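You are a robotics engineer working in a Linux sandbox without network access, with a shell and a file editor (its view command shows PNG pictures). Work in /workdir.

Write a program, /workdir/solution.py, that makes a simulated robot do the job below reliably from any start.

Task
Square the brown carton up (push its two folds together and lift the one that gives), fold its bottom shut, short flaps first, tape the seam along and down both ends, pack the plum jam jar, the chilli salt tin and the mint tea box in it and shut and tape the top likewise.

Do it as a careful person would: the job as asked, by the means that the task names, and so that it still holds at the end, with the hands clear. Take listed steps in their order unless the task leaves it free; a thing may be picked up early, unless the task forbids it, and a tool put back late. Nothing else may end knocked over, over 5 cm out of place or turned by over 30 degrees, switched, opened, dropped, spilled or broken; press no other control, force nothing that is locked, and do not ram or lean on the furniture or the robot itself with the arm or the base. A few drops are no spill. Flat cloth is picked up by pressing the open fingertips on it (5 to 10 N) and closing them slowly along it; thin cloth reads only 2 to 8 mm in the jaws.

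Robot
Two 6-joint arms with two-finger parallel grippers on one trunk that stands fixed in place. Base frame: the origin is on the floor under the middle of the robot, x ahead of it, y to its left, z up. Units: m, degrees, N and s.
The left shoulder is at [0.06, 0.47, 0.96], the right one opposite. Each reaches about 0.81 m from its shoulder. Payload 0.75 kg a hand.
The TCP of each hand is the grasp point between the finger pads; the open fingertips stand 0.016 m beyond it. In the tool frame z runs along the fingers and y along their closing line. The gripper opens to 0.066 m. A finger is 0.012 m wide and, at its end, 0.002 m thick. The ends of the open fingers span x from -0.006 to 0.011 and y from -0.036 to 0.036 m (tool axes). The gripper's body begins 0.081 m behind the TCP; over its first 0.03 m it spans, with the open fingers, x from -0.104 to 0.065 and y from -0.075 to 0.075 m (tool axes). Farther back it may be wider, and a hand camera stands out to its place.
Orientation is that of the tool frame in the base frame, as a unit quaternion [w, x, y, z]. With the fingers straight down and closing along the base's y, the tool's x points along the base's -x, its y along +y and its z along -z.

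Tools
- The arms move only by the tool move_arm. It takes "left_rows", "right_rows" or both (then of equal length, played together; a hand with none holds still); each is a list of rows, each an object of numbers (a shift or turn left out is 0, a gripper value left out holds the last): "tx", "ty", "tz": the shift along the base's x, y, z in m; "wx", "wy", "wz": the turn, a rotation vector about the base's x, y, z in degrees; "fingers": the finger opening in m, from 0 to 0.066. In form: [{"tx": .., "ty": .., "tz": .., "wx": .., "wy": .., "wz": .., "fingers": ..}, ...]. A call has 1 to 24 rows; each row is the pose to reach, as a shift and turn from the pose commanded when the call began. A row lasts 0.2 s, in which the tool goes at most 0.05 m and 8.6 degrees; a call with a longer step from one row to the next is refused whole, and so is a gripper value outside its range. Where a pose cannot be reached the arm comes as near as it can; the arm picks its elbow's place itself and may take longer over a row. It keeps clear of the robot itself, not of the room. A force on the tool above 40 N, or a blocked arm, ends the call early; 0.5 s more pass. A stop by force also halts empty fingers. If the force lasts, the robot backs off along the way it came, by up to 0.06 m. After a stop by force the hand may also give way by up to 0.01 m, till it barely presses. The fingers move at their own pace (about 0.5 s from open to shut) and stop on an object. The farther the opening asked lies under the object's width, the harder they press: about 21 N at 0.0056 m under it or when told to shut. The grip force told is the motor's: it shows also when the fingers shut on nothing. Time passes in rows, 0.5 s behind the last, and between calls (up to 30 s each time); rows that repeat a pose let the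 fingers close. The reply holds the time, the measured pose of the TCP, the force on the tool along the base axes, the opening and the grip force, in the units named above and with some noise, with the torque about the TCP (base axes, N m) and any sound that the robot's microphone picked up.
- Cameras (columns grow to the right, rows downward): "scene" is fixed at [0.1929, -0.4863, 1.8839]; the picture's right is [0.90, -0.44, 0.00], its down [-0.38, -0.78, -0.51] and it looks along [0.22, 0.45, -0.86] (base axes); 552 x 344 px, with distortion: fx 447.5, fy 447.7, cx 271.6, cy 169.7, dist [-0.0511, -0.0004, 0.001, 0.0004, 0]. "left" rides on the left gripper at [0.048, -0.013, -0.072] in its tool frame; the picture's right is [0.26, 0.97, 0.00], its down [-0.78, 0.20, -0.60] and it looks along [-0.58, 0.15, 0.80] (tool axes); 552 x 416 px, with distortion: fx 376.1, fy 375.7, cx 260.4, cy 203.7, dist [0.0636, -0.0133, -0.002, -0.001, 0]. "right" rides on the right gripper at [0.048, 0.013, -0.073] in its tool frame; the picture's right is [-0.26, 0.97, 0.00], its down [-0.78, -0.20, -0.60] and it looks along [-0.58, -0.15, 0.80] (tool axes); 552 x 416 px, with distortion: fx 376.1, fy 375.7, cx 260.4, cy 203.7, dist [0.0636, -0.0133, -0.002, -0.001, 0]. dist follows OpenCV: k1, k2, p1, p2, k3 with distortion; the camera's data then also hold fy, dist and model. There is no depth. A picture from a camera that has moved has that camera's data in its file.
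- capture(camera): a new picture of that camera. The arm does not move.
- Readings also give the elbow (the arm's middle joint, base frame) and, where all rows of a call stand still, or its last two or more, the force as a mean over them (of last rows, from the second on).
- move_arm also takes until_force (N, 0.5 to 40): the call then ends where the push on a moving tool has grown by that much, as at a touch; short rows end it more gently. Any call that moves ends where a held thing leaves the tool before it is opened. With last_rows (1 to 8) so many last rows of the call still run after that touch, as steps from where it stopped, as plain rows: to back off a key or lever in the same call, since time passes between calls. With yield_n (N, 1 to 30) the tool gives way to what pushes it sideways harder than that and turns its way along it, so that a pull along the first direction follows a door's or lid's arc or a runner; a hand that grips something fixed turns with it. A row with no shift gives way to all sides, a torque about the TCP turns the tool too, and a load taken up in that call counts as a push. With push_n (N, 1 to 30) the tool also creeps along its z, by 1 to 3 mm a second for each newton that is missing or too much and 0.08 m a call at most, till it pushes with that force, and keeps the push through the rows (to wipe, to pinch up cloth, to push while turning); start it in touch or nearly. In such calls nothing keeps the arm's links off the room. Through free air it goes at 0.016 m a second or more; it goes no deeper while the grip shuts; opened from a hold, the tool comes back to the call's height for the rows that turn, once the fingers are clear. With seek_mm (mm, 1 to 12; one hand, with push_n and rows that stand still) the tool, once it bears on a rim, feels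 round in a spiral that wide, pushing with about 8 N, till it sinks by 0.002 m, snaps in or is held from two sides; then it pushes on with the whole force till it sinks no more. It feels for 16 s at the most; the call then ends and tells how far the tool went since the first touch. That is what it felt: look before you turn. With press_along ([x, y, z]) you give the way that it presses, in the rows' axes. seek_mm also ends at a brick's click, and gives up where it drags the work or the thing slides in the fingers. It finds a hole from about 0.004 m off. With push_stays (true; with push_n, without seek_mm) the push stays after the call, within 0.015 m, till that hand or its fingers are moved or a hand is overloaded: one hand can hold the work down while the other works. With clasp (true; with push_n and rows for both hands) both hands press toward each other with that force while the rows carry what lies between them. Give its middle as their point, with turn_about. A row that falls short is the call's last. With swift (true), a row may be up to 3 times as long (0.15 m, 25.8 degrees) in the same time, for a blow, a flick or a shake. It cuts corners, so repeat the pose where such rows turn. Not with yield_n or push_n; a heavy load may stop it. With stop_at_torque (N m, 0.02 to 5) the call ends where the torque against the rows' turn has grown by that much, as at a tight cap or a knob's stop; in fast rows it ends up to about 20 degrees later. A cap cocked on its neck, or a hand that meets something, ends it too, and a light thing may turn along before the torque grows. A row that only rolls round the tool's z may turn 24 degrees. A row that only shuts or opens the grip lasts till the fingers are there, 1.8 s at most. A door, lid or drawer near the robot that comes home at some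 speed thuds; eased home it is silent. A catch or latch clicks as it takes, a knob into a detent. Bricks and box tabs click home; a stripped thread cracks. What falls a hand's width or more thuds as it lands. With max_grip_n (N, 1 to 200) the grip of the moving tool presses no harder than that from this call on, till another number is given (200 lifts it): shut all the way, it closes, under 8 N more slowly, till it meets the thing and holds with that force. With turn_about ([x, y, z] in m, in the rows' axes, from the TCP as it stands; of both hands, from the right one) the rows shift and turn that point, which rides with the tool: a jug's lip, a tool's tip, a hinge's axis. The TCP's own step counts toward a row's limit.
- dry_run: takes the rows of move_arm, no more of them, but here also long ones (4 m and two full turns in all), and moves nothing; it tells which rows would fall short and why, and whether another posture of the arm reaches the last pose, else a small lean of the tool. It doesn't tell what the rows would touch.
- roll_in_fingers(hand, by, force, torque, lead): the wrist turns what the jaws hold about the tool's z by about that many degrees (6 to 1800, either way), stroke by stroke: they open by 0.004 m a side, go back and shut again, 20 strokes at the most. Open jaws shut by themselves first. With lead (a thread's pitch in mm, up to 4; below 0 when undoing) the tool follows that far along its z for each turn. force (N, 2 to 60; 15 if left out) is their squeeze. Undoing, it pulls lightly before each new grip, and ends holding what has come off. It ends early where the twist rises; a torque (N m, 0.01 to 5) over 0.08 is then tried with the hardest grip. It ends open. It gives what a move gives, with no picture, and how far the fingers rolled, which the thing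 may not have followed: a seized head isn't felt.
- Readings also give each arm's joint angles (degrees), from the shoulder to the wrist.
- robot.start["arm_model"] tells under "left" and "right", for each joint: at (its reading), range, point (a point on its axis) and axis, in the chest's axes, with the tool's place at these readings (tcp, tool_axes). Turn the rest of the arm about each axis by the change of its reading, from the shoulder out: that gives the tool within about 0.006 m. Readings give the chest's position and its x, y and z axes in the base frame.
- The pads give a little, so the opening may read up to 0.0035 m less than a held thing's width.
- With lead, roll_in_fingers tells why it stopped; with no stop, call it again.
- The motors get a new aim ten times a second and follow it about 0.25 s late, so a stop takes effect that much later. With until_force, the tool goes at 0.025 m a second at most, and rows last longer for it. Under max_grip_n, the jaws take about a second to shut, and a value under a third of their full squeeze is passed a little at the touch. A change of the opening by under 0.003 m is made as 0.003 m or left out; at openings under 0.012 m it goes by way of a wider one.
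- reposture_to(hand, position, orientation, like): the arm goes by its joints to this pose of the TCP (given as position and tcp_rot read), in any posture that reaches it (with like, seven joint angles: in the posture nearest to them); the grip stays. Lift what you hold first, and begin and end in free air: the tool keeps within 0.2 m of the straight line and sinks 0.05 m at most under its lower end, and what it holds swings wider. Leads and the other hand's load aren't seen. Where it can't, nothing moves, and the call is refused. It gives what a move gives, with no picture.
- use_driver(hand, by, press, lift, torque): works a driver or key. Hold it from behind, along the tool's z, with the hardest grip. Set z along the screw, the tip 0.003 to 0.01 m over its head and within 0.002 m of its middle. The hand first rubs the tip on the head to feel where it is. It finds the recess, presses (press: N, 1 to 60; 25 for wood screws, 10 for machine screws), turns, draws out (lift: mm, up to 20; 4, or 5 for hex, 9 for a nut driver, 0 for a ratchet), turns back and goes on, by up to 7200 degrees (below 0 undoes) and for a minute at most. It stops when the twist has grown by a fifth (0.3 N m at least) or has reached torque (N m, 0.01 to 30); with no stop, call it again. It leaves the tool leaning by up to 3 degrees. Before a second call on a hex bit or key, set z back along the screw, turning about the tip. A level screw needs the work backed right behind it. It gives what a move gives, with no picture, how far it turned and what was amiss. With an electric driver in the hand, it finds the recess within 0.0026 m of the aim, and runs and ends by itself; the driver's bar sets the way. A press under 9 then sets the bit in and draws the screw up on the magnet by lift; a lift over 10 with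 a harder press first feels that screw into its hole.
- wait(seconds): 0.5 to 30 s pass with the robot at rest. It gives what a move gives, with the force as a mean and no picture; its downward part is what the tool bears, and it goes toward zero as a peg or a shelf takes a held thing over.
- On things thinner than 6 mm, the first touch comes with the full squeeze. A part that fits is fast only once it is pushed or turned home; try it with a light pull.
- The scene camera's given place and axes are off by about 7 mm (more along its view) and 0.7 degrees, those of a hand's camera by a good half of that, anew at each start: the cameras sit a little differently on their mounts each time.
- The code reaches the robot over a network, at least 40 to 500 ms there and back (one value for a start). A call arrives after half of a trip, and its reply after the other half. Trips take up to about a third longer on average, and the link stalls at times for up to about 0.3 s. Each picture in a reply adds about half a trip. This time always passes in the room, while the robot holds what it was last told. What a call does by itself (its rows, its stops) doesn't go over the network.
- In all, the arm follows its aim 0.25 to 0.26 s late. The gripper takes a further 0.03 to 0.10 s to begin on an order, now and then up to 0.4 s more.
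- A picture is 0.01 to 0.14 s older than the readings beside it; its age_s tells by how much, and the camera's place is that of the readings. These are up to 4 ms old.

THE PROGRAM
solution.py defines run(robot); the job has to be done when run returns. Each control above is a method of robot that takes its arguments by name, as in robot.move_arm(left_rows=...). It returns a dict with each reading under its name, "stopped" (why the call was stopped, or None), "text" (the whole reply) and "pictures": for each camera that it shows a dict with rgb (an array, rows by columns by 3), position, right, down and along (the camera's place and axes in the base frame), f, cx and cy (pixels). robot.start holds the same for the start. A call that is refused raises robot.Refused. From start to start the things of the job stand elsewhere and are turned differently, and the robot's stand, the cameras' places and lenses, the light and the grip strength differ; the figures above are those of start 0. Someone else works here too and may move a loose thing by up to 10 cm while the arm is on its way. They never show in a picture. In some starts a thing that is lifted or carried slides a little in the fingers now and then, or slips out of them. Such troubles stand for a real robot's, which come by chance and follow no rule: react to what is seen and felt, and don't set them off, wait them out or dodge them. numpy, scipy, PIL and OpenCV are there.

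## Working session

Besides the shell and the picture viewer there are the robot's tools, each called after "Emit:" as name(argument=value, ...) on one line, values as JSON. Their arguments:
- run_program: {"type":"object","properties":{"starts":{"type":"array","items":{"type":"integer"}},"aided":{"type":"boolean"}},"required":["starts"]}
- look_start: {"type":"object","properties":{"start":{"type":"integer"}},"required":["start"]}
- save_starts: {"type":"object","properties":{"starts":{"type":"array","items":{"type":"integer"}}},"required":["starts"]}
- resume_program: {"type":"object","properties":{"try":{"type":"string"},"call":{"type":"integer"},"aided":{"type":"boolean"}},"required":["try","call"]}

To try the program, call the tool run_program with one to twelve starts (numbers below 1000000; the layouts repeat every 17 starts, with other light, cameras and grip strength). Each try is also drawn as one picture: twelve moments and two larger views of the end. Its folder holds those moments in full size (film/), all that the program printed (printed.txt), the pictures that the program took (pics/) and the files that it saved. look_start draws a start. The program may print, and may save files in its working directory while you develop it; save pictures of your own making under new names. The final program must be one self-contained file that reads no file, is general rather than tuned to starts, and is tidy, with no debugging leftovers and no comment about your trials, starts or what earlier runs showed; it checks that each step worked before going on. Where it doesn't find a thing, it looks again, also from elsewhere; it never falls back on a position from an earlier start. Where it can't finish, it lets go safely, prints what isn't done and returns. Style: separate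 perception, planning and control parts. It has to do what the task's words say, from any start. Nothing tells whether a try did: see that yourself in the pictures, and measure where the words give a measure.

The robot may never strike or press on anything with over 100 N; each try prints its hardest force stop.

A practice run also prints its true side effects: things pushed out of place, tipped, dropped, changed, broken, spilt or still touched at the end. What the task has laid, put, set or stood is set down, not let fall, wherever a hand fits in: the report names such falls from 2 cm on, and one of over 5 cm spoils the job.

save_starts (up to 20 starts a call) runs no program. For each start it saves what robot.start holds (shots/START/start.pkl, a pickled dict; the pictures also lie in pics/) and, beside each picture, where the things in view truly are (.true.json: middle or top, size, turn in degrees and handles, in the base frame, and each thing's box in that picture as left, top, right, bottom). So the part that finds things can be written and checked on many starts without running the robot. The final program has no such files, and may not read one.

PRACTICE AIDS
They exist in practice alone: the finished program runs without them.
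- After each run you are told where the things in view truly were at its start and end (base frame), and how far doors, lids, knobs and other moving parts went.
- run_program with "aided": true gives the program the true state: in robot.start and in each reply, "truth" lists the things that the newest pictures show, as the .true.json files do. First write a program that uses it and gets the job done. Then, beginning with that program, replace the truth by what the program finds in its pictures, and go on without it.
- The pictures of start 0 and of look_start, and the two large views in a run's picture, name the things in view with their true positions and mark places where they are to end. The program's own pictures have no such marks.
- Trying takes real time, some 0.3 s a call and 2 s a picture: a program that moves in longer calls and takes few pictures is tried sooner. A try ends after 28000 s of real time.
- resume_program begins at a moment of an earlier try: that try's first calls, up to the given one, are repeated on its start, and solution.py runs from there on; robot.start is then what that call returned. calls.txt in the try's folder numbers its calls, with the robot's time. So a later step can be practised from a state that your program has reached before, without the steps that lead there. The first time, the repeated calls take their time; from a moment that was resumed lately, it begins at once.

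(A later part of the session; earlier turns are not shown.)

View /workdir/tmp/m.png

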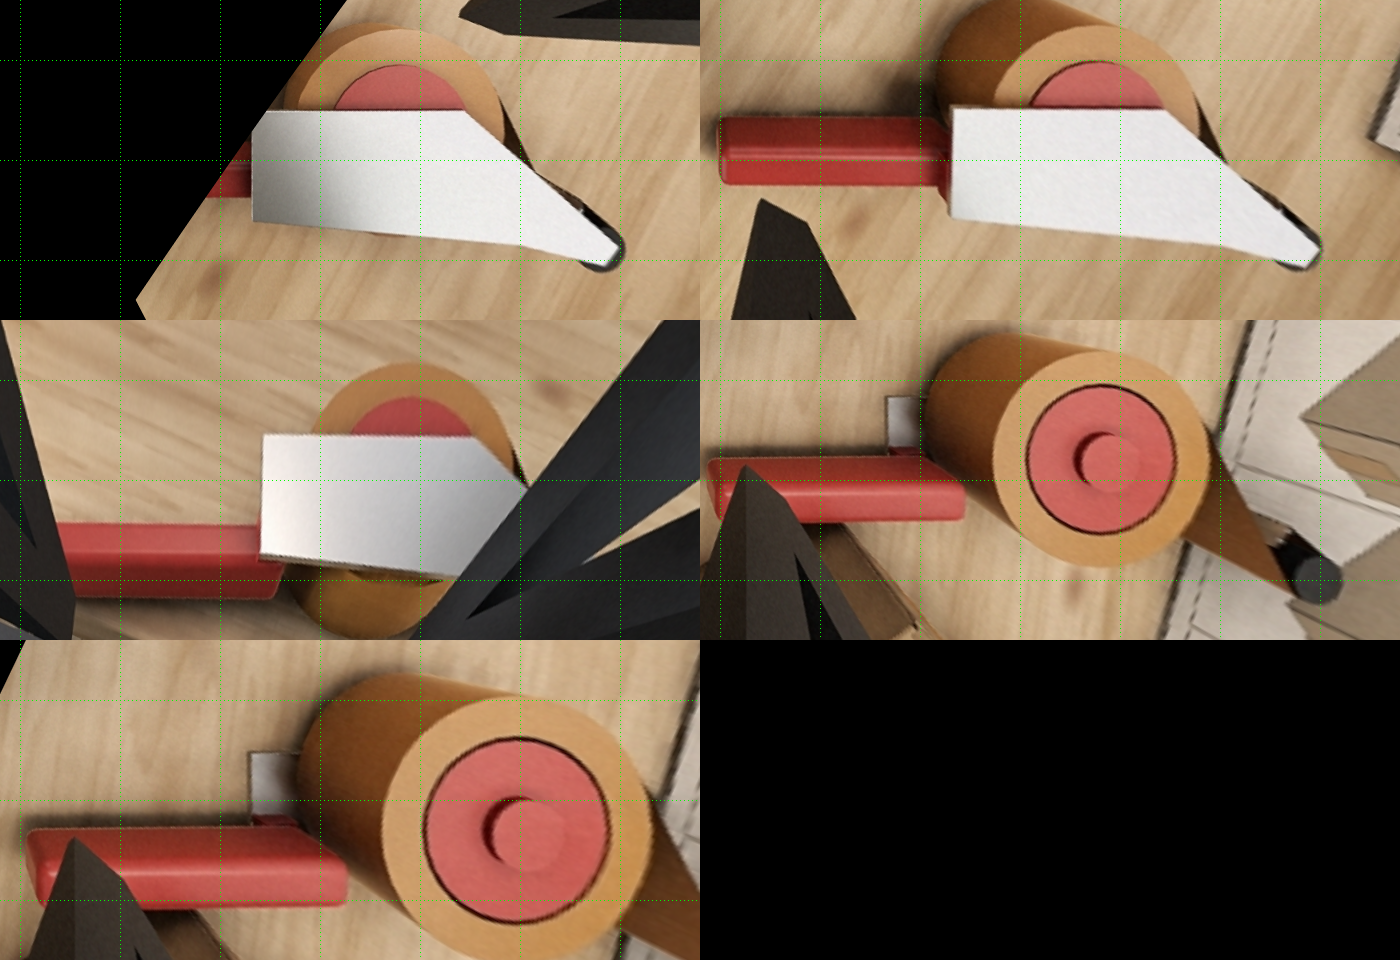

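```bash
cd /workdir && sed -n 330,806p src/f_job.py
```

```text
            self.see_carton()
        require(self.carton.attitude == "bottom up", "the carton does not stand")
        self.bring_to_work()

    def bring_to_work(self):
        """Carries the standing carton by its upright flaps to the work place."""
        arms = self.arms
        self.approach_carton(lambda carton: raised(pinching_from_above(carton, 0.04), 0.04))
        arms.follow([pinching_from_above(self.carton, 0.04)], speed=0.015)
        arms.grip(SIDE, 0.0, max_grip_n=200)
        steps = spinning(self.carton)
        self.expect(moved_to(self.carton, WORK, 1, self.carton.centre[2]))
        arms.follow(steps, speed=0.02)
        arms.grip(SIDE, 0.04)
        arms.shift(both(lambda hand: 0.04 * Z))
        self.see_carton()
        require(self.carton.attitude == "bottom up", "the carton has fallen over")

    def centre_carton(self):
        """Takes the standing carton to its work place between the fingertips, if it is not near enough."""
        arms = self.arms
        require(self.carton.attitude in PLACES, "the carton has fallen over")
        if not strayed(self.carton):
            return
        self.approach_carton(lambda carton: raised(holding_ends(carton, 0.045), 0.03))
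        carton, place = self.carton, PLACES[self.carton.attitude]
        arms.follow([holding_ends(carton, 0.012)], speed=0.02)
        arms.settle(LEFT, RIGHT)
        self.expect(moved_to(carton, place, 1, carton.centre[2]))
        for share, lift in ((0, 0), (0, 0.008), (0.25, 0.008), (0.5, 0.008), (0.75, 0.008), (1, 0.008), (1, 0)):
            moved = moved_to(carton, place, share, carton.centre[2] + lift)
            arms.follow([holding_ends(moved, 0)], speed=0.008, turn=4,
                        push=both(lambda hand: moved.axes @ Y * -7 * SIDE[hand]))
        arms.follow([holding_ends(self.carton, 0.012)], speed=0.005)
        arms.follow([raised(holding_ends(self.carton, 0.06), 0.06)])
        self.see_carton()
        require(not strayed(self.carton), "the carton is not at its work place")

    # ---- Folding ----

    def fold_short_bottom(self):
        """Folds the short flaps so far in that they spring back to about level."""
        arms = self.arms
        self.approach_carton(lambda carton: raised(overfolding(carton, 0, 0.025), 0.04))
        carton = self.carton
        arms.follow([overfolding(carton, 0, 0.014)])
        self.cartons = [replace(carton, upper=(88, 88, 0, 0), play=(40, 40, 8, 8))]
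        arms.follow([overfolding(carton, angle) for angle in np.linspace(0, 170, 12)], speed=0.02)
        arms.wait(6)
        arms.follow([overfolding(carton, angle) for angle in np.linspace(170, 70, 6)], speed=0.02)
        arms.follow([raised(overfolding(carton, 50), 0.07)])
        self.see_carton()
        require(min(self.carton.upper[:2]) > 65, "the short flaps do not stay down")

    def shut_bottom(self):
        """The right hand props the empty carton, low on the outer flap, while the left one folds the inner."""
        arms = self.arms
        if max(self.carton.upper[2:]) < 25 and min(self.carton.upper[:2]) < 65:
            self.fold_short_bottom()

        def hover(carton):
            return {LEFT: before_long(carton, LEFT), RIGHT: propping(carton, 0, 0.024)}

        self.approach_carton(lambda carton: raised(hover(carton), 0.04))
        carton = self.carton
        arms.follow([hover(carton)])
        arms.settle(LEFT, RIGHT)
        self.cartons = [replace(carton, upper=(90, 90, 45, 45), play=(0, 0, 48, 48))]
        for inner, outer, prop in ((15, 3, 2.7), (30, 7, 3.4), (45, 11, 4.2), (60, 12, 4), (75, 10, 2)):
            inner = max(inner, rest_angle(carton, LEFT))
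            arms.follow([{LEFT: folding_long(carton, LEFT, inner), RIGHT: propping(carton, outer)}], speed=0.01,
                        push={LEFT: flap_push(carton, LEFT, inner), RIGHT: carton.axes @ X * -prop})
        arms.follow([{LEFT: folding_long(carton, LEFT, 90, 0.055), RIGHT: propping(carton, 4, 0.012)}], speed=0.008,
                    push={LEFT: -13 * Z})
        self.fold_outer(carton)

    def shut_top(self):
        """The right hand holds the short flaps down till the inner long flap covers them."""
        arms = self.arms
        straddle = max(self.carton.upper[2:]) < 25
        if straddle:
            self.tuck_short_top()
        carton = self.carton
        self.travel({LEFT: shifted(before_long(carton, LEFT), 0.03 * Z)})
        arms.move(LEFT, before_long(carton, LEFT))
        arms.settle(LEFT)
        arms.move(LEFT, *(folding_long(carton, LEFT, angle, np.interp(angle, [30, 60], [0.06, 0.04]))
                          for angle in np.linspace(rest_angle(carton, LEFT), 72, 9)), speed=0.012, push=-2 * Z)
        self.cartons = [replace(carton, upper=(90, 90, 50, carton.upper[OUTER]), play=(0, 0, 48, 48))]
        if straddle:
            arms.shift({RIGHT: carton.axes @ vec(0.012, -0.004, 0.04)}, speed=0.012)
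            arms.move(RIGHT, shifted(arms.goal(RIGHT), carton.axes @ vec(0.04, -0.04, 0.075))._replace(opening=0.0))
        arms.move(LEFT, *(folding_long(carton, LEFT, angle, 0.052) for angle in (80, 90)), speed=0.012, push=-10 * Z)
        self.travel({RIGHT: shifted(before_long(carton, RIGHT), 0.05 * Z)})
        self.fold_outer(carton)

    def tuck_short_top(self):
        arms = self.arms

        def hover(carton):
            return tucking(carton, min(*carton.upper[:2], 40), 0.02)

        self.approach_carton(lambda carton: raised(hover(carton), 0.045))
        carton = self.carton
        arms.follow([hover(carton)])
        arms.settle(LEFT, RIGHT)
        self.cartons = [replace(carton, upper=(60, 60, *carton.upper[2:]), play=(48, 48, 8, 8))]
        arms.follow([tucking(carton, angle) for angle in np.linspace(min(*carton.upper[:2], 40), 104, 10)],
                    speed=0.012, push=both(lambda hand: -2 * Z))
        arms.follow([{LEFT: tucking(carton, 104, radius=0.04, along=-0.005)[LEFT], RIGHT: straddling(carton, 0.004)}],
                    speed=0.008, push={LEFT: -6 * Z, RIGHT: -3 * Z})
        arms.move(RIGHT, straddling(carton, 0.014), speed=0.005, push=-9 * Z)
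        arms.shift({LEFT: carton.axes @ vec(0, 0.03, 0.03)})
        arms.shift({LEFT: carton.axes @ vec(0, 0.04, 0.07)})

    def fold_outer(self, carton):
        """The left fingers pin the carton while the right ones fold the outer flap and take over both long flaps."""
        arms = self.arms
        arms.move(RIGHT, before_long(carton, RIGHT))
        for angle in np.linspace(rest_angle(carton, RIGHT), 68, 5)[1:]:
            arms.move(RIGHT, folding_long(carton, RIGHT, angle), speed=0.012, push=flap_push(carton, RIGHT, angle))
            require(np.linalg.norm(arms.lack(RIGHT)) < 0.024, "the outer flap does not give")
        arms.move(RIGHT, barring(carton, height=0.018), speed=0.008, push=carton.axes @ vec(-4, 0, -7))
        arms.move(RIGHT, barring(carton), speed=0.008, push=-13 * Z)
        arms.shift({LEFT: 0.012 * Z})
        arms.shift({LEFT: carton.axes @ vec(-0.06, 0.03, 0.08)})
        self.press_bar(carton)
        self.see_carton((LEFT,), (LEFT,))

    def press_bar(self, carton):
        self.arms.move(RIGHT, barring(carton), speed=0.008, push=-17 * Z)
        require(abs(self.arms.lack(RIGHT)[2]) < 0.012, "the long flaps do not go down")
        self.cartons = [replace(carton, upper=SHUT, play=(0, 0, 0, 0))]

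    # ---- Taping ----

    def roll(self, stations, ahead=0.0, down=0.0, across=0.0, speed=0.006, turn=4):
        """Takes the roller through (along, height, lean) stations, pushing ahead and down with so many newtons."""
        self.arms.move(LEFT, *(rolling(self.hold, self.carton, *station, across) for station in stations),
                       push=self.carton.axes @ vec(0, ahead, -down), speed=speed, turn=turn)
        require(self.arms.width(LEFT) > 0.016, "the tape gun has left the hand")

    def roller(self, hand=None):
        """Where the roller is over the top: across the seam, along it and above it."""
        hand = hand or self.arms.pose(LEFT)
        return (hand.p + hand.R @ self.hold.roller - self.carton.on_top(0, 0)) @ self.carton.axes

    def correct_roller(self, error):
        """Takes the roller to be farther across, along and up by that much than was thought."""
        shift = self.arms.goal(LEFT).R.T @ self.carton.axes @ error
        self.set_hold(self.hold._replace(roller=self.hold.roller + shift))

    def see_roller(self):
        """Finds the seam, and the roller as it presses on the top, with the right camera. Tells whether it did."""
        view, (across, along, _) = self.eyes.view(RIGHT, [RIGHT]), self.roller()
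        roller, share = find_roller(view, self.carton.on_top(across, along, ROLLER), self.arms.pose(LEFT).R @ self.hold.axes)
        seen, sure = find_seam(view, self.carton)
        if min(share - 0.15, sure) < SURE:
            return False
        self.correct_roller(((roller - seen.centre) @ seen.axes[:, 0] - self.roller(self.arms.goal(LEFT))[0]) * X)
        return True

    def aim_roller(self):
        """Sets the roller down lightly beside the seam, to feel and see how the gun hangs."""
        self.travel({LEFT: rolling(self.hold, self.carton, -0.075, 0.05, 0, -0.057)})
        self.roll([(-0.07, 0.024, 0)], across=-0.057, speed=0.012)
        self.roll([(-0.067, ROLLER, 0)], 0, 5.5, -0.057)
        for along, across in ((-0.063, -0.057), (-0.059, -0.067), (-0.055, -0.078), (-0.06, -0.048)):
            self.correct_roller((self.roller()[2] - ROLLER) * -Z)
            self.roll([(along, ROLLER, 0)], 0, 5.5, across)
            if self.see_roller():
                return
        raise Trouble("the roller is not to be seen by the seam")

    def lay(self, part, start, stations, ahead, down):
        """Rolls through stations; if no tape is heard to unwind, again, harder and a little to each side."""
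        self.arms.heard = ""
        for harder, across in ((1, 0), (1.2, 0.007), (1.2, -0.007)):
            if start or across:
                self.roll([start or stations[0]], 0, 0 if start else 3, across, 0.012)
            self.roll(stations[:1], ahead * harder, down * harder, across)
            self.roll(stations[1:], ahead * harder, down * harder, across)
            if "rip" in self.arms.heard or not self.bare[part]:
                self.correct_roller(-across * X)
                return True
        return False

    def tape_near_end(self):
        """Sticks the tape's end to the near wall and takes the roller round the edge."""
        self.roll([(-0.07, 0.03, 0)], across=self.roller()[0], speed=0.012)
        self.roll([(-0.145, 0.03, 0), (-0.14, -0.04, 0)], speed=0.025)
        self.correct_roller(0.005 * X)          # a push on this wall turns the gun aside in the fingers
        self.lay("near end", (-0.134, -0.05, 0), [(-WALL, -0.05, 0), (-WALL, -0.008, 0)], 8.5, -0.5)
        self.roll([(-WALL, 0.0, 0)], 3, -1)
        self.roll([(-0.122, 0.025, 0)])
        stuck = False
        for along in (-0.095, -0.087, -0.079):
            stuck |= self.lay("near half", (along, 0.025, 0), [(along, ROLLER, 0), (-0.068, ROLLER, 0)], 0, 9)
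            if self.roller()[1] > -0.092:
                break
            self.roll([(-0.105, 0.03, 0)])      # the roller has caught on the edge
        require(self.roller()[1] > -0.092, "the roller does not get onto the top")
        require(stuck or self.carton.taped, "the tape does not stick to the top")
        self.correct_roller((self.roller()[2] - ROLLER) * -Z)
        self.cartons = [replace(self.carton, taped=True)]

    def tape_seam(self):
        """The right fingers make way for the roller, and come back behind it."""
        arms = self.arms
        arms.shift({RIGHT: 0.008 * Z})
        arms.move(RIGHT, barring(self.carton, -0.014, 0.025, 0.03), barring(self.carton, -0.025, 0.018, 0.065), speed=0.02)
        self.see_roller()
        arms.move(RIGHT, barring(self.carton, -0.04, 0.045, 0.07))
        self.lay("near half", None, [(-0.068, ROLLER, 0), (0, ROLLER, 10)], 0, 9)
        require(self.roller()[2] > -0.002, "the roller has left the top")
        self.lay("far half", None, [(0, ROLLER, 10), (0.075, ROLLER, 22), (0.09, ROLLER, 28)], 0, 9)
        arms.move(RIGHT, barring(self.carton, -0.025, 0.02, -0.018), speed=0.025)
        arms.move(RIGHT, barring(self.carton, -0.025, 0, -0.018), speed=0.008, push=-17 * Z)

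    def pried(self):
        """How far a load on the roller has moved it by turning the gun in the fingers, which that opens."""
        return float(np.clip(0.004 + 11 * (self.arms.width(LEFT) - self.hold.width), 0.004, 0.028))

    def tape_far_end(self):
        """Rolls round the far edge and down the wall, then tips the blade onto the tape."""
        self.roll([(0.102, ROLLER, 35)], 0, 10)
        behind = float(np.clip(0.092 + self.pried() * cosd(35) - self.roller()[1], 0, 0.014))
        if behind:
            self.roll([(0.103 + behind, ROLLER, 35)], 0, 10)
        self.roll([(0.112 + behind / 2, ROLLER, 42)], 0, 5)
        self.roll([(0.122, 0.006, 50), (0.126, -0.007, 58)], 0, 1.3)
        self.roll([(WALL, -0.008, 60)], -8.5, 0)
        pried, wall = self.pried(), float(np.clip(self.roller()[1], WALL - 0.016, WALL))

        def height(wanted, lean):
            return wanted + pried * sind(lean)

        self.lay("far end", None, [(WALL, height(-0.011, 60), 60), (WALL, height(-0.056, 60), 60)], -8.5, 0)
        self.arms.heard = ""
        for lean in (48, 41, 35, 29, 23):
            self.roll([(wall, height(-0.053, lean), lean)], -4.2, 0.5, turn=3)
            if "snap" in self.arms.heard:
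                break
        self.roll([(0.15, -0.04, 35)], speed=0.008)
        self.roll([(0.165, 0.04, 30)], speed=0.015)

    def see_shut(self):
        """Looks at the taped carton, whose long flaps may have sprung open."""
        if self.carton.taped:
            self.cartons = [self.carton, sprung_open(self.carton)]
        self.see_carton()

    def lacking_tape(self):
        """Looks at the carton from both ends, and names the parts of the seam that want tape."""
        self.approach(lambda: both(lambda hand: inspecting(hand, self.carton)), self.see_shut)
        self.bare = find_bare(self.eyes.views(SIDE), self.carton) if self.carton.taped else UNTAPED
        return [part for part, spots in self.bare.items() if spots]

    def close(self, shut, gun_place):
        """Shuts the upper flaps and tapes them, as far as that is still to do."""
        if self.carton.taped:
            if not self.lacking_tape():
                return
        else:
            if min(self.carton.upper) > 80:
                self.cartons = [sprung_open(self.carton)]
            self.see_carton()
        self.centre_carton()
        if self.carton.taped:
            self.approach_carton(lambda carton: {RIGHT: barring(carton, height=0.04)})
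            self.press_bar(self.carton)
        else:
            self.bare = UNTAPED
            shut()
        self.take_gun()
        self.aim_roller()
        self.tape_near_end()
        self.tape_seam()
        self.tape_far_end()
        self.arms.shift({RIGHT: 0.008 * Z})
        self.arms.shift({RIGHT: 0.06 * Z})
        self.put_gun(gun_place or self.gun_home)
        lacking = self.lacking_tape()
        require(not lacking, "tape is lacking at the " + " and the ".join(lacking))

    def close_bottom(self):
        self.close(self.shut_bottom, GUN_REST)

    def close_top(self):
        self.close(self.shut_top, None)

    # ---- Turning over and packing ----

    def turn_over(self):
        arms = self.arms
        self.see_carton()
        if self.carton.attitude == "bottom up":
            self.centre_carton()
            self.step_aside(LEFT, RIGHT)
            middle, yaw, _, slope = turning_over(self.carton)[0]
            hover = clasping(middle + 0.13 * Z, yaw, 0, slope, 0.04)
            arms.reposture(RIGHT, arms.posture(RIGHT, hover[RIGHT], flipped=True))
            self.approach(lambda: {LEFT: hover[LEFT]}, lambda: self.see_carton(spare=(LEFT,)))
            require(np.linalg.norm((self.carton.centre - middle)[:2]) < 0.015, "the carton has been moved")
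            stages = turning_over(self.carton)
            arms.follow([clasping(*stages[0], 0.016)])
            arms.settle(LEFT, RIGHT)
            self.expect(replace(PACKING, shear=-self.carton.shear, play=(8, 8, 8, 8)))
            for stage in stages:
                arms.follow([clasping(*stage, 0.001)], speed=0.008, turn=5,
                            push=both(lambda hand: -8 * SIDE[hand] * rz(stage[1]) @ Y))
                require(stage[2] == 180 or arms.lack(LEFT)[2] > -0.014, "the carton does not turn with the fingers")
            middle, yaw, turned, slope = stages[-1]
            arms.follow([clasping(middle, yaw, turned, slope, 0.012)], speed=0.005)
            arms.follow([clasping(middle + 0.065 * Z, yaw, turned, -25, 0.025),
                         clasping(middle + 0.17 * Z, yaw, turned, -30, 0.05)])
            arms.reposture(RIGHT, ASIDE)
            self.see_carton()
        require(self.carton.attitude == "upright", "the carton has not turned over")

    def spread_flaps(self):
        """Bends the top flaps outwards, to make room for the hand."""
        arms = self.arms
        self.centre_carton()
        for walls in (SHORT_FLAP, LONG_FLAP):
            self.approach_carton(lambda carton: raised(spreading(carton, walls, 17), 0.06))
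            carton = self.carton
            arms.follow([spreading(carton, walls, 17)])
            bent_out = np.isin(range(4), list(walls.values()))
            self.cartons = [replace(carton, upper=tuple(np.where(bent_out, -24, carton.upper)), play=tuple(4 + 20 * bent_out))]
            arms.follow([spreading(carton, walls, angle) for angle in np.linspace(0, -65, 5)], speed=0.01)
            arms.follow([spreading(carton, walls, angle) for angle in np.linspace(-40, 0, 4)], speed=0.015)
            arms.shift(both(lambda hand: 0.06 * Z))
        self.step_aside(LEFT, RIGHT)
        spread = replace(self.carton, play=(28, 28, 28, 28))
        self.cartons = [spread]
        self.see_carton(())
        if max(self.carton.upper) > -8:
            self.cartons = [spread]
            self.approach_carton(lambda carton: {RIGHT: overlooking(RIGHT, carton.centre)})
            self.step_aside(RIGHT)
        require(max(self.carton.upper) < -8, "the top flaps do not stay spread")

    def pick(self, item):
        arms = self.arms

        def grasp():
            thing = self.things[item]
            return thing_grasp(thing, self.slots[item].tilt, self.obstacles(but=thing))

        self.approach(lambda: {RIGHT: drawn_back(grasp().pose, 0.118 - item.height)}, lambda: self.see_thing(item))
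        taken = grasp()
        arms.move(RIGHT, shifted(taken.pose, 0.035 * Z))
        arms.settle(RIGHT)
        arms.move(RIGHT, taken.pose, speed=0.012)
        arms.grip([RIGHT], 0.0, max_grip_n=item.grip)
        require(0.044 < arms.width(RIGHT) < 0.056, f"the fingers have missed the {item.name}")
        self.carried = taken
        arms.carry(RIGHT, thing_load(self.things.pop(item), taken.pose))
        arms.shift({RIGHT: 0.08 * Z}, speed=0.015)

    def set_down(self, place):
        """Stands the carried thing at a place below the hand."""
        arms, pose = self.arms, setting(self.carried, place)
        arms.move(RIGHT, shifted(pose, 0.075 * Z), speed=0.025)
        arms.settle(RIGHT)
        arms.move(RIGHT, shifted(pose, 0.012 * Z), speed=0.012)
        arms.carry(RIGHT, NO_LOAD)
        arms.move(RIGHT, shifted(pose, -0.001 * Z), speed=0.005)
        arms.grip([RIGHT], OPEN)
        self.things[place.item], self.carried = place, None
        arms.move(RIGHT, shifted(arms.goal(RIGHT), 0.03 * Z), drawn_back(arms.goal(RIGHT), 0.058), speed=0.015)

    def pack(self, item):
        def slot():
            return in_slot(self.carton, item, self.slots[item])

        def packed():
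            return np.linalg.norm((self.things[item].centre - slot().centre)[:2]) < 0.014

        self.slots = self.slots or share_slots(self.things.values())
        self.see_carton((), (RIGHT,))
        self.centre_carton()
        self.see_thing(item, ())
        if not packed():
            self.pick(item)
            self.approach(lambda: {RIGHT: shifted(setting(self.carried, slot()), 0.17 * Z)},
                          lambda: self.see_carton((RIGHT,), (LEFT,)))
            self.set_down(slot())
            self.see_thing(item)
            require(packed(), f"the {item.name} does not stand in its place in the carton")
            self.arms.shift({RIGHT: 0.11 * Z})
        del self.things[item]
        self.packed[item] = self.slots[item]

    def return_gun(self):
        middle = self.gun.point(*GUN_MIDDLE) - self.gun_home.point(*GUN_MIDDLE)
        if np.linalg.norm(middle) > 0.04 or abs(wrap(self.gun.yaw - self.gun_home.yaw)) > 26:
            self.take_gun()
            self.put_gun(self.gun_home)

    def finish(self):
        self.travel(both(lambda hand: PARKED))

    def steps(self):
        return [("finding the things", self.survey),
                ("squaring the carton up", self.square_up),
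                ("standing it bottom up", self.stand_up),
                ("shutting and taping its bottom", self.close_bottom),
                ("turning it over", self.turn_over),
                ("spreading its top flaps", self.spread_flaps),
                *((f"packing the {item.name}", lambda item=item: self.pack(item)) for item in ITEMS),
                ("shutting and taping its top", self.close_top),
                ("putting the tape gun back", self.return_gun),
                ("taking the hands away", self.finish)]

    def note_losses(self):
        """Takes what has left a hand to lie beneath it."""
        arms = self.arms
        if self.carried and arms.width(RIGHT) < 0.04:
            thing, self.carried = self.carried.thing, None
            self.things[thing.item] = replace(thing, centre=vec(*arms.pose(RIGHT).p[:2], thing.centre[2]))
        if arms.arm[LEFT].load.weight and arms.width(LEFT) < 0.014:
            self.gun, self.hold, self.gun_fell = Gun(vec(*arms.pose(LEFT).p[:2], GUN_HEIGHT), 0), None, True

    def let_go(self):
        """Takes the hands off the carton and clear of it, sets down what they hold and picks up a fallen gun."""
        arms = self.arms
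        self.note_losses()
        laden = [hand for hand, load in ((LEFT, self.hold), (RIGHT, self.carried)) if load]
        free = [hand for hand in SIDE if hand not in laden]
        for hand in free:
            arms.carry(hand, NO_LOAD)
        gripping = [hand for hand in free if 0.001 < arms.width(hand) < 0.06]
        if gripping:
            arms.follow([{hand: arms.goal(hand)._replace(opening=min(OPEN, arms.width(hand) + 0.03)) for hand in gripping}])
        with suppress(OutOfReach):
            arms.shift(both(lambda hand: 0.01 * Z if hand in laden else -0.06 * arms.goal(hand).R[:, 2]), speed=0.012)
        for hand in SIDE:
            if arms.pose(hand).p[2] < 1.0:
                arms.shift({hand: (1.0 - arms.pose(hand).p[2]) * Z}, speed=0.02)
        for hand in free:
            arms.reposture(hand, ASIDE)
        if self.hold:
            self.put_gun(GUN_REST)
        if self.carried:
            self.travel({RIGHT: shifted(self.carried.pose._replace(opening=0.0), 0.1 * Z)})
            self.set_down(self.carried.thing)
        for hand in laden:
            arms.reposture(hand, ASIDE)
        if self.gun_fell:
            self.recover_gun()

    def succeeds(self, name, action):
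        try:
            action()
        except (Trouble, self.arms.robot.Refused) as trouble:
            print(f"Trouble in {name}: {trouble}.")
            return False
        return True

    def attempt(self, name, step):
        """Tries a step, letting go after each failure. Tells whether it was done."""
        for _ in range(4):
            if self.succeeds(name, step):
                return True
            if not any(self.succeeds("letting go", self.let_go) for _ in range(3)):
                break
        return False


def run(robot):
    job = Job(robot)
    steps = job.steps()
    while steps and job.attempt(*steps[0]):
        steps.pop(0)
    print("Not done: " + "; ".join(name for name, _ in steps) + "." if steps else "The job is done.")
```

```bash
cd /workdir && cat src/e_control.py; grep -n "^def \|^class " src/*.py | awk -F: '{printf "%s:%s ", $2, $3} END {print ""}' | sed 's/def //g' | cut -c1-6000
```

```text
# ======================================================================================
# Control
# ======================================================================================

FRICTION = vec(0.2, 0.7, 0.4, 0.2, 0.14, 0.33)      # degrees by which each joint trails its aim
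STIFFNESS = vec(100, 250, 250, 58, 120, 28)        # N m for a radian


def sag(hand, q):
    """How far the arm's own weight turns each joint, with the opposite sign."""
    _, R, joints, axes = chain(hand, q)
    upper, fore, tool = rz(-SIDE[hand] * q[0]) @ ry(q[1]), unit(joints[3] - joints[2]), R[:, 2]
    levers = np.array([0 * Z, 1.13 * upper[:, 2] + 0.12 * upper[:, 0] + 0.52 * fore + 0.2 * tool,
                       0.53 * fore + 0.1 * tool, 0.64 * tool - 0.06 * R[:, 0], 0.33 * tool - 0.04 * R[:, 0], 0 * Z])
    return (axes * np.cross(levers, Z)).sum(1)


@dataclass
class Arm:
    """What an arm was last told, and what is known of its errors and its load."""
    hand: str
    goal: np.ndarray                    # true joint angles aimed at
    opening: float
    offsets: np.ndarray                 # true less read joint angles
    way: np.ndarray                     # the way each joint last moved, from -1 to 1
    bias: np.ndarray                    # correction learnt in this posture
    base: np.ndarray                    # true less modelled place of the whole arm
    push: np.ndarray                    # force that it is meant to exert
    load: Load = NO_LOAD
    sent: Pose = None                   # pose last commanded

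    def command(self):
        """Pose to command so that the soft arm comes to rest at its goal and exerts its push."""
        q, R, weight = self.goal, forward(self.hand, self.goal).R, self.load.weight * Z
        moment = np.cross(R @ self.load.centre, weight) + np.cross(R @ self.load.contact, self.push)
        give = np.degrees(jacobian(self.hand, q).T @ np.r_[weight + self.push, moment] / STIFFNESS)
        return forward(self.hand, q - self.offsets + sag(self.hand, q) + FRICTION * self.way + self.bias + give)


class Arms:
    """Moves both arms by true poses."""

    def __init__(self, robot):
        self.robot, self.reply, self.heard = robot, robot.start, ""
        self.arm = {hand: Arm(hand, self.read(hand), OPEN, *np.zeros((3, 6)), *np.zeros((2, 3))) for hand in SIDE}
        for arm in self.arm.values():
            arm.sent = arm.command()

    def read(self, hand):
        return np.delete(self.reply[hand + "_joint angles"], 2)

    def joints(self, hand):
        return self.read(hand) + self.arm[hand].offsets

    def width(self, hand):
        return self.reply[hand + "_gripper_width"]

    def force(self, hand):
        return vec(*self.reply[hand + "_contact_force"])

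    def pose(self, hand):
        return shifted(forward(hand, self.joints(hand), self.width(hand)), self.arm[hand].base)

    def goal(self, hand):
        return shifted(forward(hand, self.arm[hand].goal, self.arm[hand].opening), self.arm[hand].base)

    def lack(self, hand):
        """From where a hand is to where it is meant to be."""
        return self.goal(hand).p - self.pose(hand).p

    def parts(self, hand):
        arm = self.arm[hand]
        return [part + arm.base for part in arm_parts(hand, self.joints(hand), self.width(hand), arm.load.parts)]

    def set_errors(self, hand, offsets, base):
        arm = self.arm[hand]
        arm.goal, arm.offsets, arm.base = arm.goal + offsets - arm.offsets, offsets, base

    def carry(self, hand, load):
        self.arm[hand].load = load

    def note(self, reply):
        self.reply = reply
        self.heard += "".join(line for line in reply["text"].split("\n") if line.startswith("heard"))

    def wait(self, seconds):
        self.note(self.robot.wait(seconds=seconds))

    def play(self, rows, push=None, **options):
        """Sends rows of (joint angles, opening), split where a row would be too long. A push builds up gently."""
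        orders = []
        state = {hand: replace(self.arm[hand]) for hand in rows[0]}
        changes = {hand: (push or {}).get(hand, 0 * Z) - arm.push for hand, arm in state.items()}
        ramp = 1 + int(max(map(np.linalg.norm, changes.values())) / 3)
        for number, row in enumerate(rows + rows[-1:] * (ramp - len(rows))):
            before, state = state, {hand: replace(arm) for hand, arm in state.items()}
            for hand, arm in state.items():
                q, arm.opening = row[hand]
                arm.way, arm.goal = np.clip(arm.way + (q - arm.goal) / 0.15, -1, 1), q
                arm.push = arm.push + changes[hand] / ramp * (number < ramp)
                arm.sent = arm.command()
            count = 1 + int(max(max(np.linalg.norm(arm.sent.p - before[hand].sent.p) / 0.048,
                                    np.linalg.norm(to_rotvec(arm.sent.R @ before[hand].sent.R.T)) / 8.3)
                                for hand, arm in state.items()))
            orders += [{hand: replace(arm, sent=between(before[hand].sent, arm.sent, index / count))
                        for hand, arm in state.items()} for index in range(1, count + 1)]
        for first in range(0, len(orders), 21):
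            self.send(orders[first:first + 21], options)

    def send(self, orders, options):
        keys = ("tx", "ty", "tz", "wx", "wy", "wz", "fingers")
        rows = {}
        for hand in orders[0]:
            origin = self.arm[hand].sent
            rows[hand + "_rows"] = [
                dict(zip(keys, map(float, (*arm.sent.p - origin.p, *to_rotvec(arm.sent.R @ origin.R.T), arm.opening))))
                for arm in (order[hand] for order in orders)]
        self.note(self.robot.move_arm(**rows, **options))
        self.arm.update(orders[-1])
        if self.reply["stopped"] or "out of reach" in self.reply["text"]:
            for hand in orders[0]:
                arm = self.arm[hand]
                arm.goal, arm.push = self.joints(hand), 0 * Z
                arm.sent = arm.command()
            raise Trouble(f"a move was cut short: {self.reply['stopped'] or 'out of reach'}")

    def follow(self, steps, speed=0.035, turn=7, push=None, **options):
        """Takes the hands through steps of poses, at so many metres and degrees a row."""
        start = {hand: self.arm[hand].goal for hand in steps[0]}
        steps = [{hand: shifted(pose, -self.arm[hand].base) for hand, pose in step.items()} for step in steps]
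        self.play(sample_motion(start, steps, speed, turn), push, **options)

    def move(self, hand, *poses, push=None, **options):
        self.follow([{hand: pose} for pose in poses], push=None if push is None else {hand: push}, **options)

    def shift(self, shifts, **options):
        self.follow([{hand: shifted(self.goal(hand), shift) for hand, shift in shifts.items()}], **options)

    def grip(self, hands, opening, **options):
        self.play([{hand: (self.arm[hand].goal, opening) for hand in hands}], **options)

    def settle(self, *hands):
        """Works off what the joints lack of their aim. For free air only."""
        for _ in range(3):
            late = [hand for hand in hands if np.linalg.norm(self.lack(hand)) > 0.0015]
            if not late:
                return
            for hand in late:
                arm = self.arm[hand]
                lack = arm.goal - self.joints(hand)
                lack[np.abs(lack) < 0.06] = 0
                arm.way = np.where(lack, np.sign(lack), arm.way)
                arm.bias = np.clip(arm.bias + 0.8 * lack, -0.8, 0.8)
            self.play([{hand: (self.arm[hand].goal, self.arm[hand].opening) for hand in late}])

    def reposture(self, hand, q):
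        """Goes to joint angles by an absolute command, after which the commanded pose is known again."""
        arm = replace(self.arm[hand], goal=q, way=np.sign(q - self.arm[hand].goal), bias=np.zeros(6), push=0 * Z)
        sent = arm.command()
        x, y, z, w = map(float, Rotation.from_matrix(sent.R).as_quat())
        self.note(self.robot.reposture_to(hand=hand, position=sent.p.tolist(), orientation=[w, x, y, z],
                                          like=np.insert(q, 2, 0).tolist()))
        self.arm[hand] = replace(arm, sent=sent)
        if self.reply["stopped"]:
            raise Trouble(f"a move was cut short: {self.reply['stopped']}")

    def posture(self, hand, pose, flipped=False):
        return postures(hand, reachable(hand, shifted(pose, -self.arm[hand].base)))[flipped]

    def travel(self, targets, boxes):
        """Takes each hand round the boxes to a pose or to joint angles."""
        ends = {hand: self.posture(hand, end) if isinstance(end, Pose) else end for hand, end in targets.items()}
        bodies = {hand: Body(arm.goal, getattr(targets.get(hand), "opening", arm.opening), arm.load)
                  for hand, arm in self.arm.items()}
        for rows in plan_travel(bodies, ends, ROOM + boxes):
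            for hand in rows[0]:
                self.arm[hand].bias = np.zeros(6)
            self.play(rows)
35:class Trouble(Exception) 39:class OutOfReach(Trouble) 43:vec(*values) 47:unit(v) 51:sind(angle) 55:cosd(angle) 59:wrap(angle, period=360.0) 63:heading(v) 67:rx(angle) 72:ry(angle) 77:rz(angle) 82:from_rotvec(turn) 86:to_rotvec(R) 90:frame(z, x) 97:at_tip(point, R, opening=0.0, finger=0) 102:shifted(pose, shift) 106:between(a, b, share) 111:box_distance(points, box) 117:box_outline(low, high, spacing) 124:shoulder(hand) 128:chain(hand, q) 142:forward(hand, q, opening=0.0) 146:jacobian(hand, q) 151:postures(hand, pose) 169:nearest_posture(hand, pose, q) 174:joint_margin(q) 29:finger_points() 56:arm_parts(hand, q, opening, carried=()) 67:class Thing 81:class Flat(Thing) 90:class Gun(Thing) 110:class Standing(Thing) 125:class Carton(Thing) 173:sprung_open(carton) 19:class Camera 40:sample(image, pixels) 48:blur(image, sigma) 52:class View 129:line_edges(segments, contrast) 139:circle_segments(centre, radius, kind, count=16) 144:placed(edges, origin, axes) 148:picked(edges, index) 152:flat_edges() 171:image_normals(camera, edges) 179:match_edges(view, edges, boxes, reach) 203:fit_edges(views, model, spread, reaches, camera=lambda view, values 238:edge_scores(view, maps, edges, shifts) 249:table_grid(low, high, step) 253:nudged(thing, values) 258:support(views, edges, boxes, centre) 269:search(views, shape, thing, shifts, turns, step, keep, weights=1) 290:flat_shape(flat) 294:fit_pose(views, shape, thing, reaches=(8, 6, 4, 3)) 300:find_flat(views) 311:register(view, flat) 325:calibrate(fixed_views, hand_views, flat) 3:gun_edges() 19:in_sight(gun, points) 24:gun_shape(gun) 32:top_shape(thing) 40:panel_edges(faces, ticks) 53:panel_shape(box, edges) 57:carton_edges(boxes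) 66:carton_shape(carton) 71:shifts_within(radius, step) 76:best_fit(fits) 80:search_near(views, shape, thing, radius, turn, keep) 86:track(find, views, guesses) 100:likeness(views, tint, spots, places) 112:find_gun(views, gun, radius, turn) 126:find_standing(views, thing, radius, others) 147:bent(carton, values) 155:scan_flaps(views, carton) 167:fit_carton(views, carton) 178:find_carton(views, carton, radius) 195:find_roller(view, roller, axes) 209:find_seam(view, carton) 236:find_bare(views, carton) 256:class Eyes 22:leaflet_zone(gun=None) 28:reachable(hand, pose) 39:sample_motion(start, steps, speed, turn) 57:joint_line(hand, start, end) 65:clearance(parts, boxes, other=None) 72:body_points(hand, body) 76:find_route(hand, body, end, boxes, other) 110:plan_travel(bodies, ends, boxes) 134:looking(hand, target, R, distance) 140:calibration_postures(hand, flat, count=7) 3:both(value_of) 7:raised(step, height) 11:overlooking(hand, target) 18:opened(flat, angle) 24:drag_stroke(flat, place) 32:dragging(stroke) 39:squaring_place(flat, gun, things) 50:pinning(flat, short, height) 55:hooking(flat, angle) 63:hook_push(flat, angle) 70:pinching(carton, tipped, opening, back=0.0) 79:pinching_from_above(carton, opening) 84:moved_to(carton, place, share, height) 90:standing_up(carton) 100:spinning(carton) 107:holding_ends(carton, gap) 113:strayed(carton) 119:clasping(middle, yaw, turned, slope, gap) 129:turning_over(carton) 144:overfolding(carton, angle, off=0.002) 151:spreading(carton, walls, angle) 160:tucking(carton, angle, off=0.002, radius=0.052, along=0.012) 166:straddling(carton, depth) 171:folding_long(carton, hand, angle, radius=0.06, off=0.005) 179:propping(carton, angle, off=0.005) 185:rest_angle(carton, hand) 189:before_long(carton, hand) 193:flap_push(carton, hand, angle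) 198:barring(carton, along=-0.012, height=0.0, across=-0.023) 209:gun_hover(grasp) 213:gun_grasp(gun) 225:handy(gun, others) 233:gun_load(hold, weight=4.0) 237:relaying(gun, others) 258:rolling(hold, carton, along, height, lean, across=0.0) 264:inspecting(hand, carton) 279:share_slots(things) 285:thing_grasp(thing, tilt, others) 298:setting(grasp, place) 304:drawn_back(pose, height) 309:thing_load(thing, grasp) 315:in_slot(carton, item, slot) 11:sag(hand, q) 21:class Arm 42:class Arms 11:require(condition, otherwise) 16:class Bench 156:class Job(Bench) 801:run(robot) 
```

```bash
cd /workdir && sed -n 1,126p src/b_models.py; sed -n 1,125p src/c_perception2.py
```

```text
# ======================================================================================
# Models of the robot's body and of the things
# ======================================================================================

TABLE = 0.74                            # height of the table top
BOARD = 0.0035                          # thickness of the card
FLAP = 0.075                            # from a flap's crease to its free edge
HALF_LONG, HALF_SHORT = 0.107, 0.077    # from the carton's middle to its walls
LONG_CREASE, SHORT_CREASE = 0.0485, 0.0445
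FLAT_TOP = 0.752                        # upper face of the flat carton
MIDDLE_HEIGHT = {"lying": 0.819, "bottom up": 0.864, "upright": 0.7905}
HALF_TAPE = 0.024
ROLLER = 0.0115                         # radius of the tape gun's roller
TRAY = 0.744                            # floor of the tray that the things stand on
GUN_HEIGHT = 0.769                      # middle plane of the gun as it lies on the table

# A tint is how much redder than green, and greener than blue, a thing's top is than the table.
Item = namedtuple("Item", "name half height square grip tint")
ITEMS = (Item("plum jam jar", 0.0243, 0.062, False, 15.0, (-0.04, 0.18)),
         Item("chilli salt tin", 0.0255, 0.052, False, 12.0, (0.18, 0.36)),
         Item("mint tea box", 0.0252, 0.066, True, 8.0, (-0.45, 0.12)))

ROOM = [Box(vec(0.6, 0, TABLE - 0.05), np.eye(3), vec(0.6, 1.0, 0.05)),     # the table
        Box(vec(0, 0, 0.733), np.eye(3), vec(0.18, 0.6, 0.1))]              # the robot's deck


def finger_points():
    """Outline of one finger from its inner face, in tool axes."""
    return np.array([(x, y, z)
                     for z in np.arange(TIP, -0.079, -0.0078)
                     for x in np.linspace(np.interp(-z, [-TIP, 0.05], [-0.003, -0.028]),
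                                          np.interp(-z, [-TIP, 0.035, 0.045], [0.006, 0.018, 0.028]), 3)
                     for y in (np.interp(-z, [-TIP, 0.05], [0, 0.005]),
                               np.interp(-z, [-TIP, 0.028, 0.045], [0.002, 0.022, 0.026]))])


FINGER = finger_points()
HAND_PARTS = [box_outline(vec(*low), vec(*high), 0.014) for low, high in (
    ((-0.020, -0.078, -0.100), (0.020, 0.078, -0.078)),     # rail
    ((0.045, -0.034, -0.094), (0.066, 0.034, -0.072)),      # camera
    ((-0.120, -0.025, -0.143), (-0.065, 0.025, -0.098)),    # outrigger
    ((-0.065, -0.020, -0.110), (0.045, 0.020, -0.090)),     # bracket
    ((-0.030, -0.032, -0.215), (0.030, 0.032, -0.100)))]    # wrist
LINK = box_outline(vec(-0.03, -0.035, 0), vec(0.03, 0.035, 0.3), 0.03)

# The gun's axes: origin in the roller, x from the handle to the roller, y towards the roll.
GUN_ROLL, GUN_MIDDLE = vec(-0.105, 0.06, 0), vec(-0.14, 0.05, 0)
GUN_BOXES = [Box(GUN_ROLL, np.eye(3), vec(0.048, 0.048, 0.029)),
             Box(vec(-0.23, 0.0335, 0), np.eye(3), vec(0.065, 0.012, 0.017)),
             Box(vec(-0.025, 0.008, 0), np.eye(3), vec(0.036, 0.018, 0.029))]
GUN_PARTS = [box_outline(box.centre - box.half, box.centre + box.half, 0.014) for box in GUN_BOXES]


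def arm_parts(hand, q, opening, carried=()):
    """Convex sets of points that outline an arm and what it carries (given in tool axes)."""
    p, R, joints, axes = chain(hand, q)
    finger = FINGER + opening / 2 * Y
    parts = [p + part @ R.T for part in (finger, finger * (1, -1, 1), *HAND_PARTS, *carried)]
    for start, end in ((joints[2], joints[3]), (joints[1], joints[2])):
        parts.append(start + LINK @ frame(end - start, np.cross(axes[1], end - start)).T)
    return parts


@dataclass(frozen=True)
class Thing:
    """Something that lies on the table, with its place and turn."""
    centre: np.ndarray
    yaw: float

    @property
    def axes(self):
        return rz(self.yaw)

    def point(self, *local):
        return self.centre + self.axes @ vec(*local)


@dataclass(frozen=True)
class Flat(Thing):
    """The flat carton, from the middle of its outline at table height: x along the tube, folds at y = +-0.18."""
    attitude = "flat"

    def boxes(self):
        return [Box(self.point(0, 0, 0.006), self.axes, vec(0.1235, 0.18, 0.006))]


@dataclass(frozen=True)
class Gun(Thing):
    """The tape gun on the table, from its roller. Upside down it is taken as its own mirror image."""
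    flipped: bool = False

    @property
    def axes(self):
        return rz(self.yaw) * (1, -1 if self.flipped else 1, 1)

    def boxes(self):
        return [Box(self.point(*box.centre), self.axes, box.half) for box in GUN_BOXES]


# How the gun hangs in the left hand once it has swung down in the fingers: its roller and its axes, in tool axes,
# and the fingers' opening.
Hold = namedtuple("Hold", "roller axes width")
HANGING_AXES = (ry(-51) @ DOWN @ rz(180)).T
HANGING = Hold(HANGING_AXES @ vec(0.203, -0.0325, 0.005), HANGING_AXES, 0.0217)


@dataclass(frozen=True)
class Standing(Thing):
    """One of the things to pack, from the middle of its top."""
    item: Item = None
    warmth: float = 0.0                 # how much redder than blue its top has looked

    def boxes(self):
        half = vec(self.item.half, self.item.half, self.item.height / 2)
        return [Box(self.centre - half[2] * Z, self.axes, half)]


FAR, NEAR, INNER, OUTER = range(4)      # the walls at +y, -y, -x and +x of a standing carton
SHUT = (90, 90, 90, 90)


@dataclass(frozen=True)
class Carton(Thing):
    """The squared carton, from its middle. Standing, its seam runs along y; lying, its tube runs along x."""


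def gun_edges():
    """Rims of the roll, its core and the roller, and the edges of the handle."""
    rim = GUN_ROLL + 0.024 * Z
    segments = (circle_segments(rim, 0.0535, STEP, 20) + circle_segments(rim, 0.0363, DARK_LINE, 20)
                + circle_segments(0.024 * Z, 0.0125, STEP, 6))
    segments += [((-0.288, y, z), (-0.172, y, z), STEP) for y in (0.023, 0.044) for z in (0.0155, -0.0155)]
    segments += [((x, 0.026, 0.014), (x, 0.041, 0.014), STEP) for x in (-0.294, -0.167)]
    return line_edges(segments, BOLD)


GUN_EDGES = gun_edges()
GUN_RED = (0.65, -0.13)
GUN_RED_SPOTS = np.array([vec(x, 0.0335, 0.015) for x in np.linspace(-0.28, -0.18, 6)]
                         + [GUN_ROLL + rz(turn) @ vec(0.024, 0, 0.024) for turn in range(0, 360, 60)])


def in_sight(gun, points):
    """Which points on the gun its side plate leaves to be seen from above."""
    return (points[:, 0] < -0.165) | (points[:, 1] > 0.07) | (not gun.flipped)


def gun_shape(gun):
    edges, handle = picked(GUN_EDGES, in_sight(gun, GUN_EDGES.points)), gun.boxes()[1]
    return placed(edges, gun.centre, gun.axes), [handle._replace(half=handle.half - 0.002)]


LID_SPOTS = np.array([rz(turn) @ X * 0.018 for turn in range(0, 360, 30)])


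def top_shape(thing):
    """Rim of the top of a thing to pack."""
    half = thing.item.half
    sides = [(rz(turn) @ vec(half, -half, 0), rz(turn) @ vec(half, half, 0), STEP) for turn in range(0, 360, 90)]
    rim = line_edges(sides if thing.item.square else circle_segments(0 * Z, half, STEP), BOLD)
    return placed(rim, thing.centre, thing.axes), ()


def panel_edges(faces, ticks):
    """Sides and end of a panel whose half sizes are one, on some of its faces."""
    def spread(count):
        return (np.arange(count) + 0.5) * 2 / count - 1

    rows = [(vec(side, up, face), Y, STEP, FAINT) for face in faces for side in (-1, 1) for up in spread(6)]
    rows += [(vec(along, 1, face), X, STEP, FAINT) for face in faces for along in spread(ticks)]
    return Edges(*map(np.array, zip(*rows)))


WALL_EDGES, FLAP_EDGES = panel_edges((-1,), 12), panel_edges((-1, 1), 12)


def panel_shape(box, edges):
    return placed(edges._replace(points=edges.points * box.half), box.centre, box.axes)


def carton_edges(boxes):
    parts = [panel_shape(box, WALL_EDGES if index < 4 else FLAP_EDGES) for index, box in enumerate(boxes)]
    return Edges(*map(np.concatenate, zip(*parts)))


SHUT_POINTS = carton_edges(Carton(0 * Z, 0, "upright", upper=SHUT).panels()).points
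BESIDE_TAPE = (np.abs(SHUT_POINTS[:, 0]) > 0.028) | (SHUT_POINTS[:, 2] < 0)


def carton_shape(carton):
    boxes = carton.panels()
    return picked(carton_edges(boxes), BESIDE_TAPE if carton.taped else slice(None)), boxes


def shifts_within(radius, step):
    grid = table_grid((-radius, -radius), (radius, radius), step)
    return grid[np.linalg.norm(grid, axis=1) <= radius + 1e-6]


def best_fit(fits):
    return max(fits, key=lambda fit: fit[1])


def search_near(views, shape, thing, radius, turn, keep):
    """The few likeliest poses within that many metres and degrees of where a thing was."""
    step = float(np.clip(radius / 8, 0.004, 0.008))
    return search(views, shape, thing, shifts_within(radius, step), np.linspace(-turn, turn, 2 * round(turn / 4) + 1), step, keep)


def track(find, views, guesses):
    """A thing near one of its likely places; or, if the views speak clearly more for that, farther off."""
    def likeliest(fits):
        return max(enumerate(fits), key=lambda pair: pair[1][1] + 0.05 * (pair[0] == 0))[1]

    if not views:
        return guesses[0], 0.0
    near = likeliest(find(views, guess, NEARBY) for guess in guesses)
    if near[1] > CERTAIN:
        return near
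    far = likeliest(find(views, guess, ANYWHERE) for guess in guesses)
    return likeliest([near, far, find(views, far[0], NEARBY)])


def likeness(views, tint, spots, places):
    """How well the views show a tint at all of some spots round each of many places, from 0 to 1."""
    total, count = 0, 1e-3
    for view in views:
        points = places[:, None] + spots
        red, green = np.moveaxis(view.tints(points) - tint, -1, 0)
        seen = view.sees(points.reshape(-1, 3)).reshape(red.shape)
        total += (seen * np.exp(-((red - 0.3 * green) / (0.11 + 0.8 * tint[0] ** 2)) ** 2 - (green / 0.4) ** 2)).sum(1)
        count += seen.sum(1)
    return total / np.maximum(count, len(spots) / 2)


def find_gun(views, gun, radius, turn):
    """The tape gun, by its red parts and its edges, within that many metres and degrees of where it was."""
    def redness(gun, shifts):
        spots = GUN_RED_SPOTS[in_sight(gun, GUN_RED_SPOTS)]
        return likeness(views, GUN_RED, spots @ gun.axes.T, gun.centre + shifts) ** 2

    step = float(np.clip(radius / 8, 0.004, 0.008))
    shifts, turns = shifts_within(radius, step), np.arange(-turn, turn + 1, 4.0)
    guesses = search(views, gun_shape, gun, shifts, turns, step, 3,
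                     np.array([redness(nudged(gun, (0, 0, angle)), shifts) for angle in turns]))
    fits = [fit_pose(views, gun_shape, guess, (14, 10, 6, 4)) for guess in guesses]
    return best_fit((found, min(share, redness(found, np.zeros((1, 3)))[0] * 2)) for found, share in fits)
```

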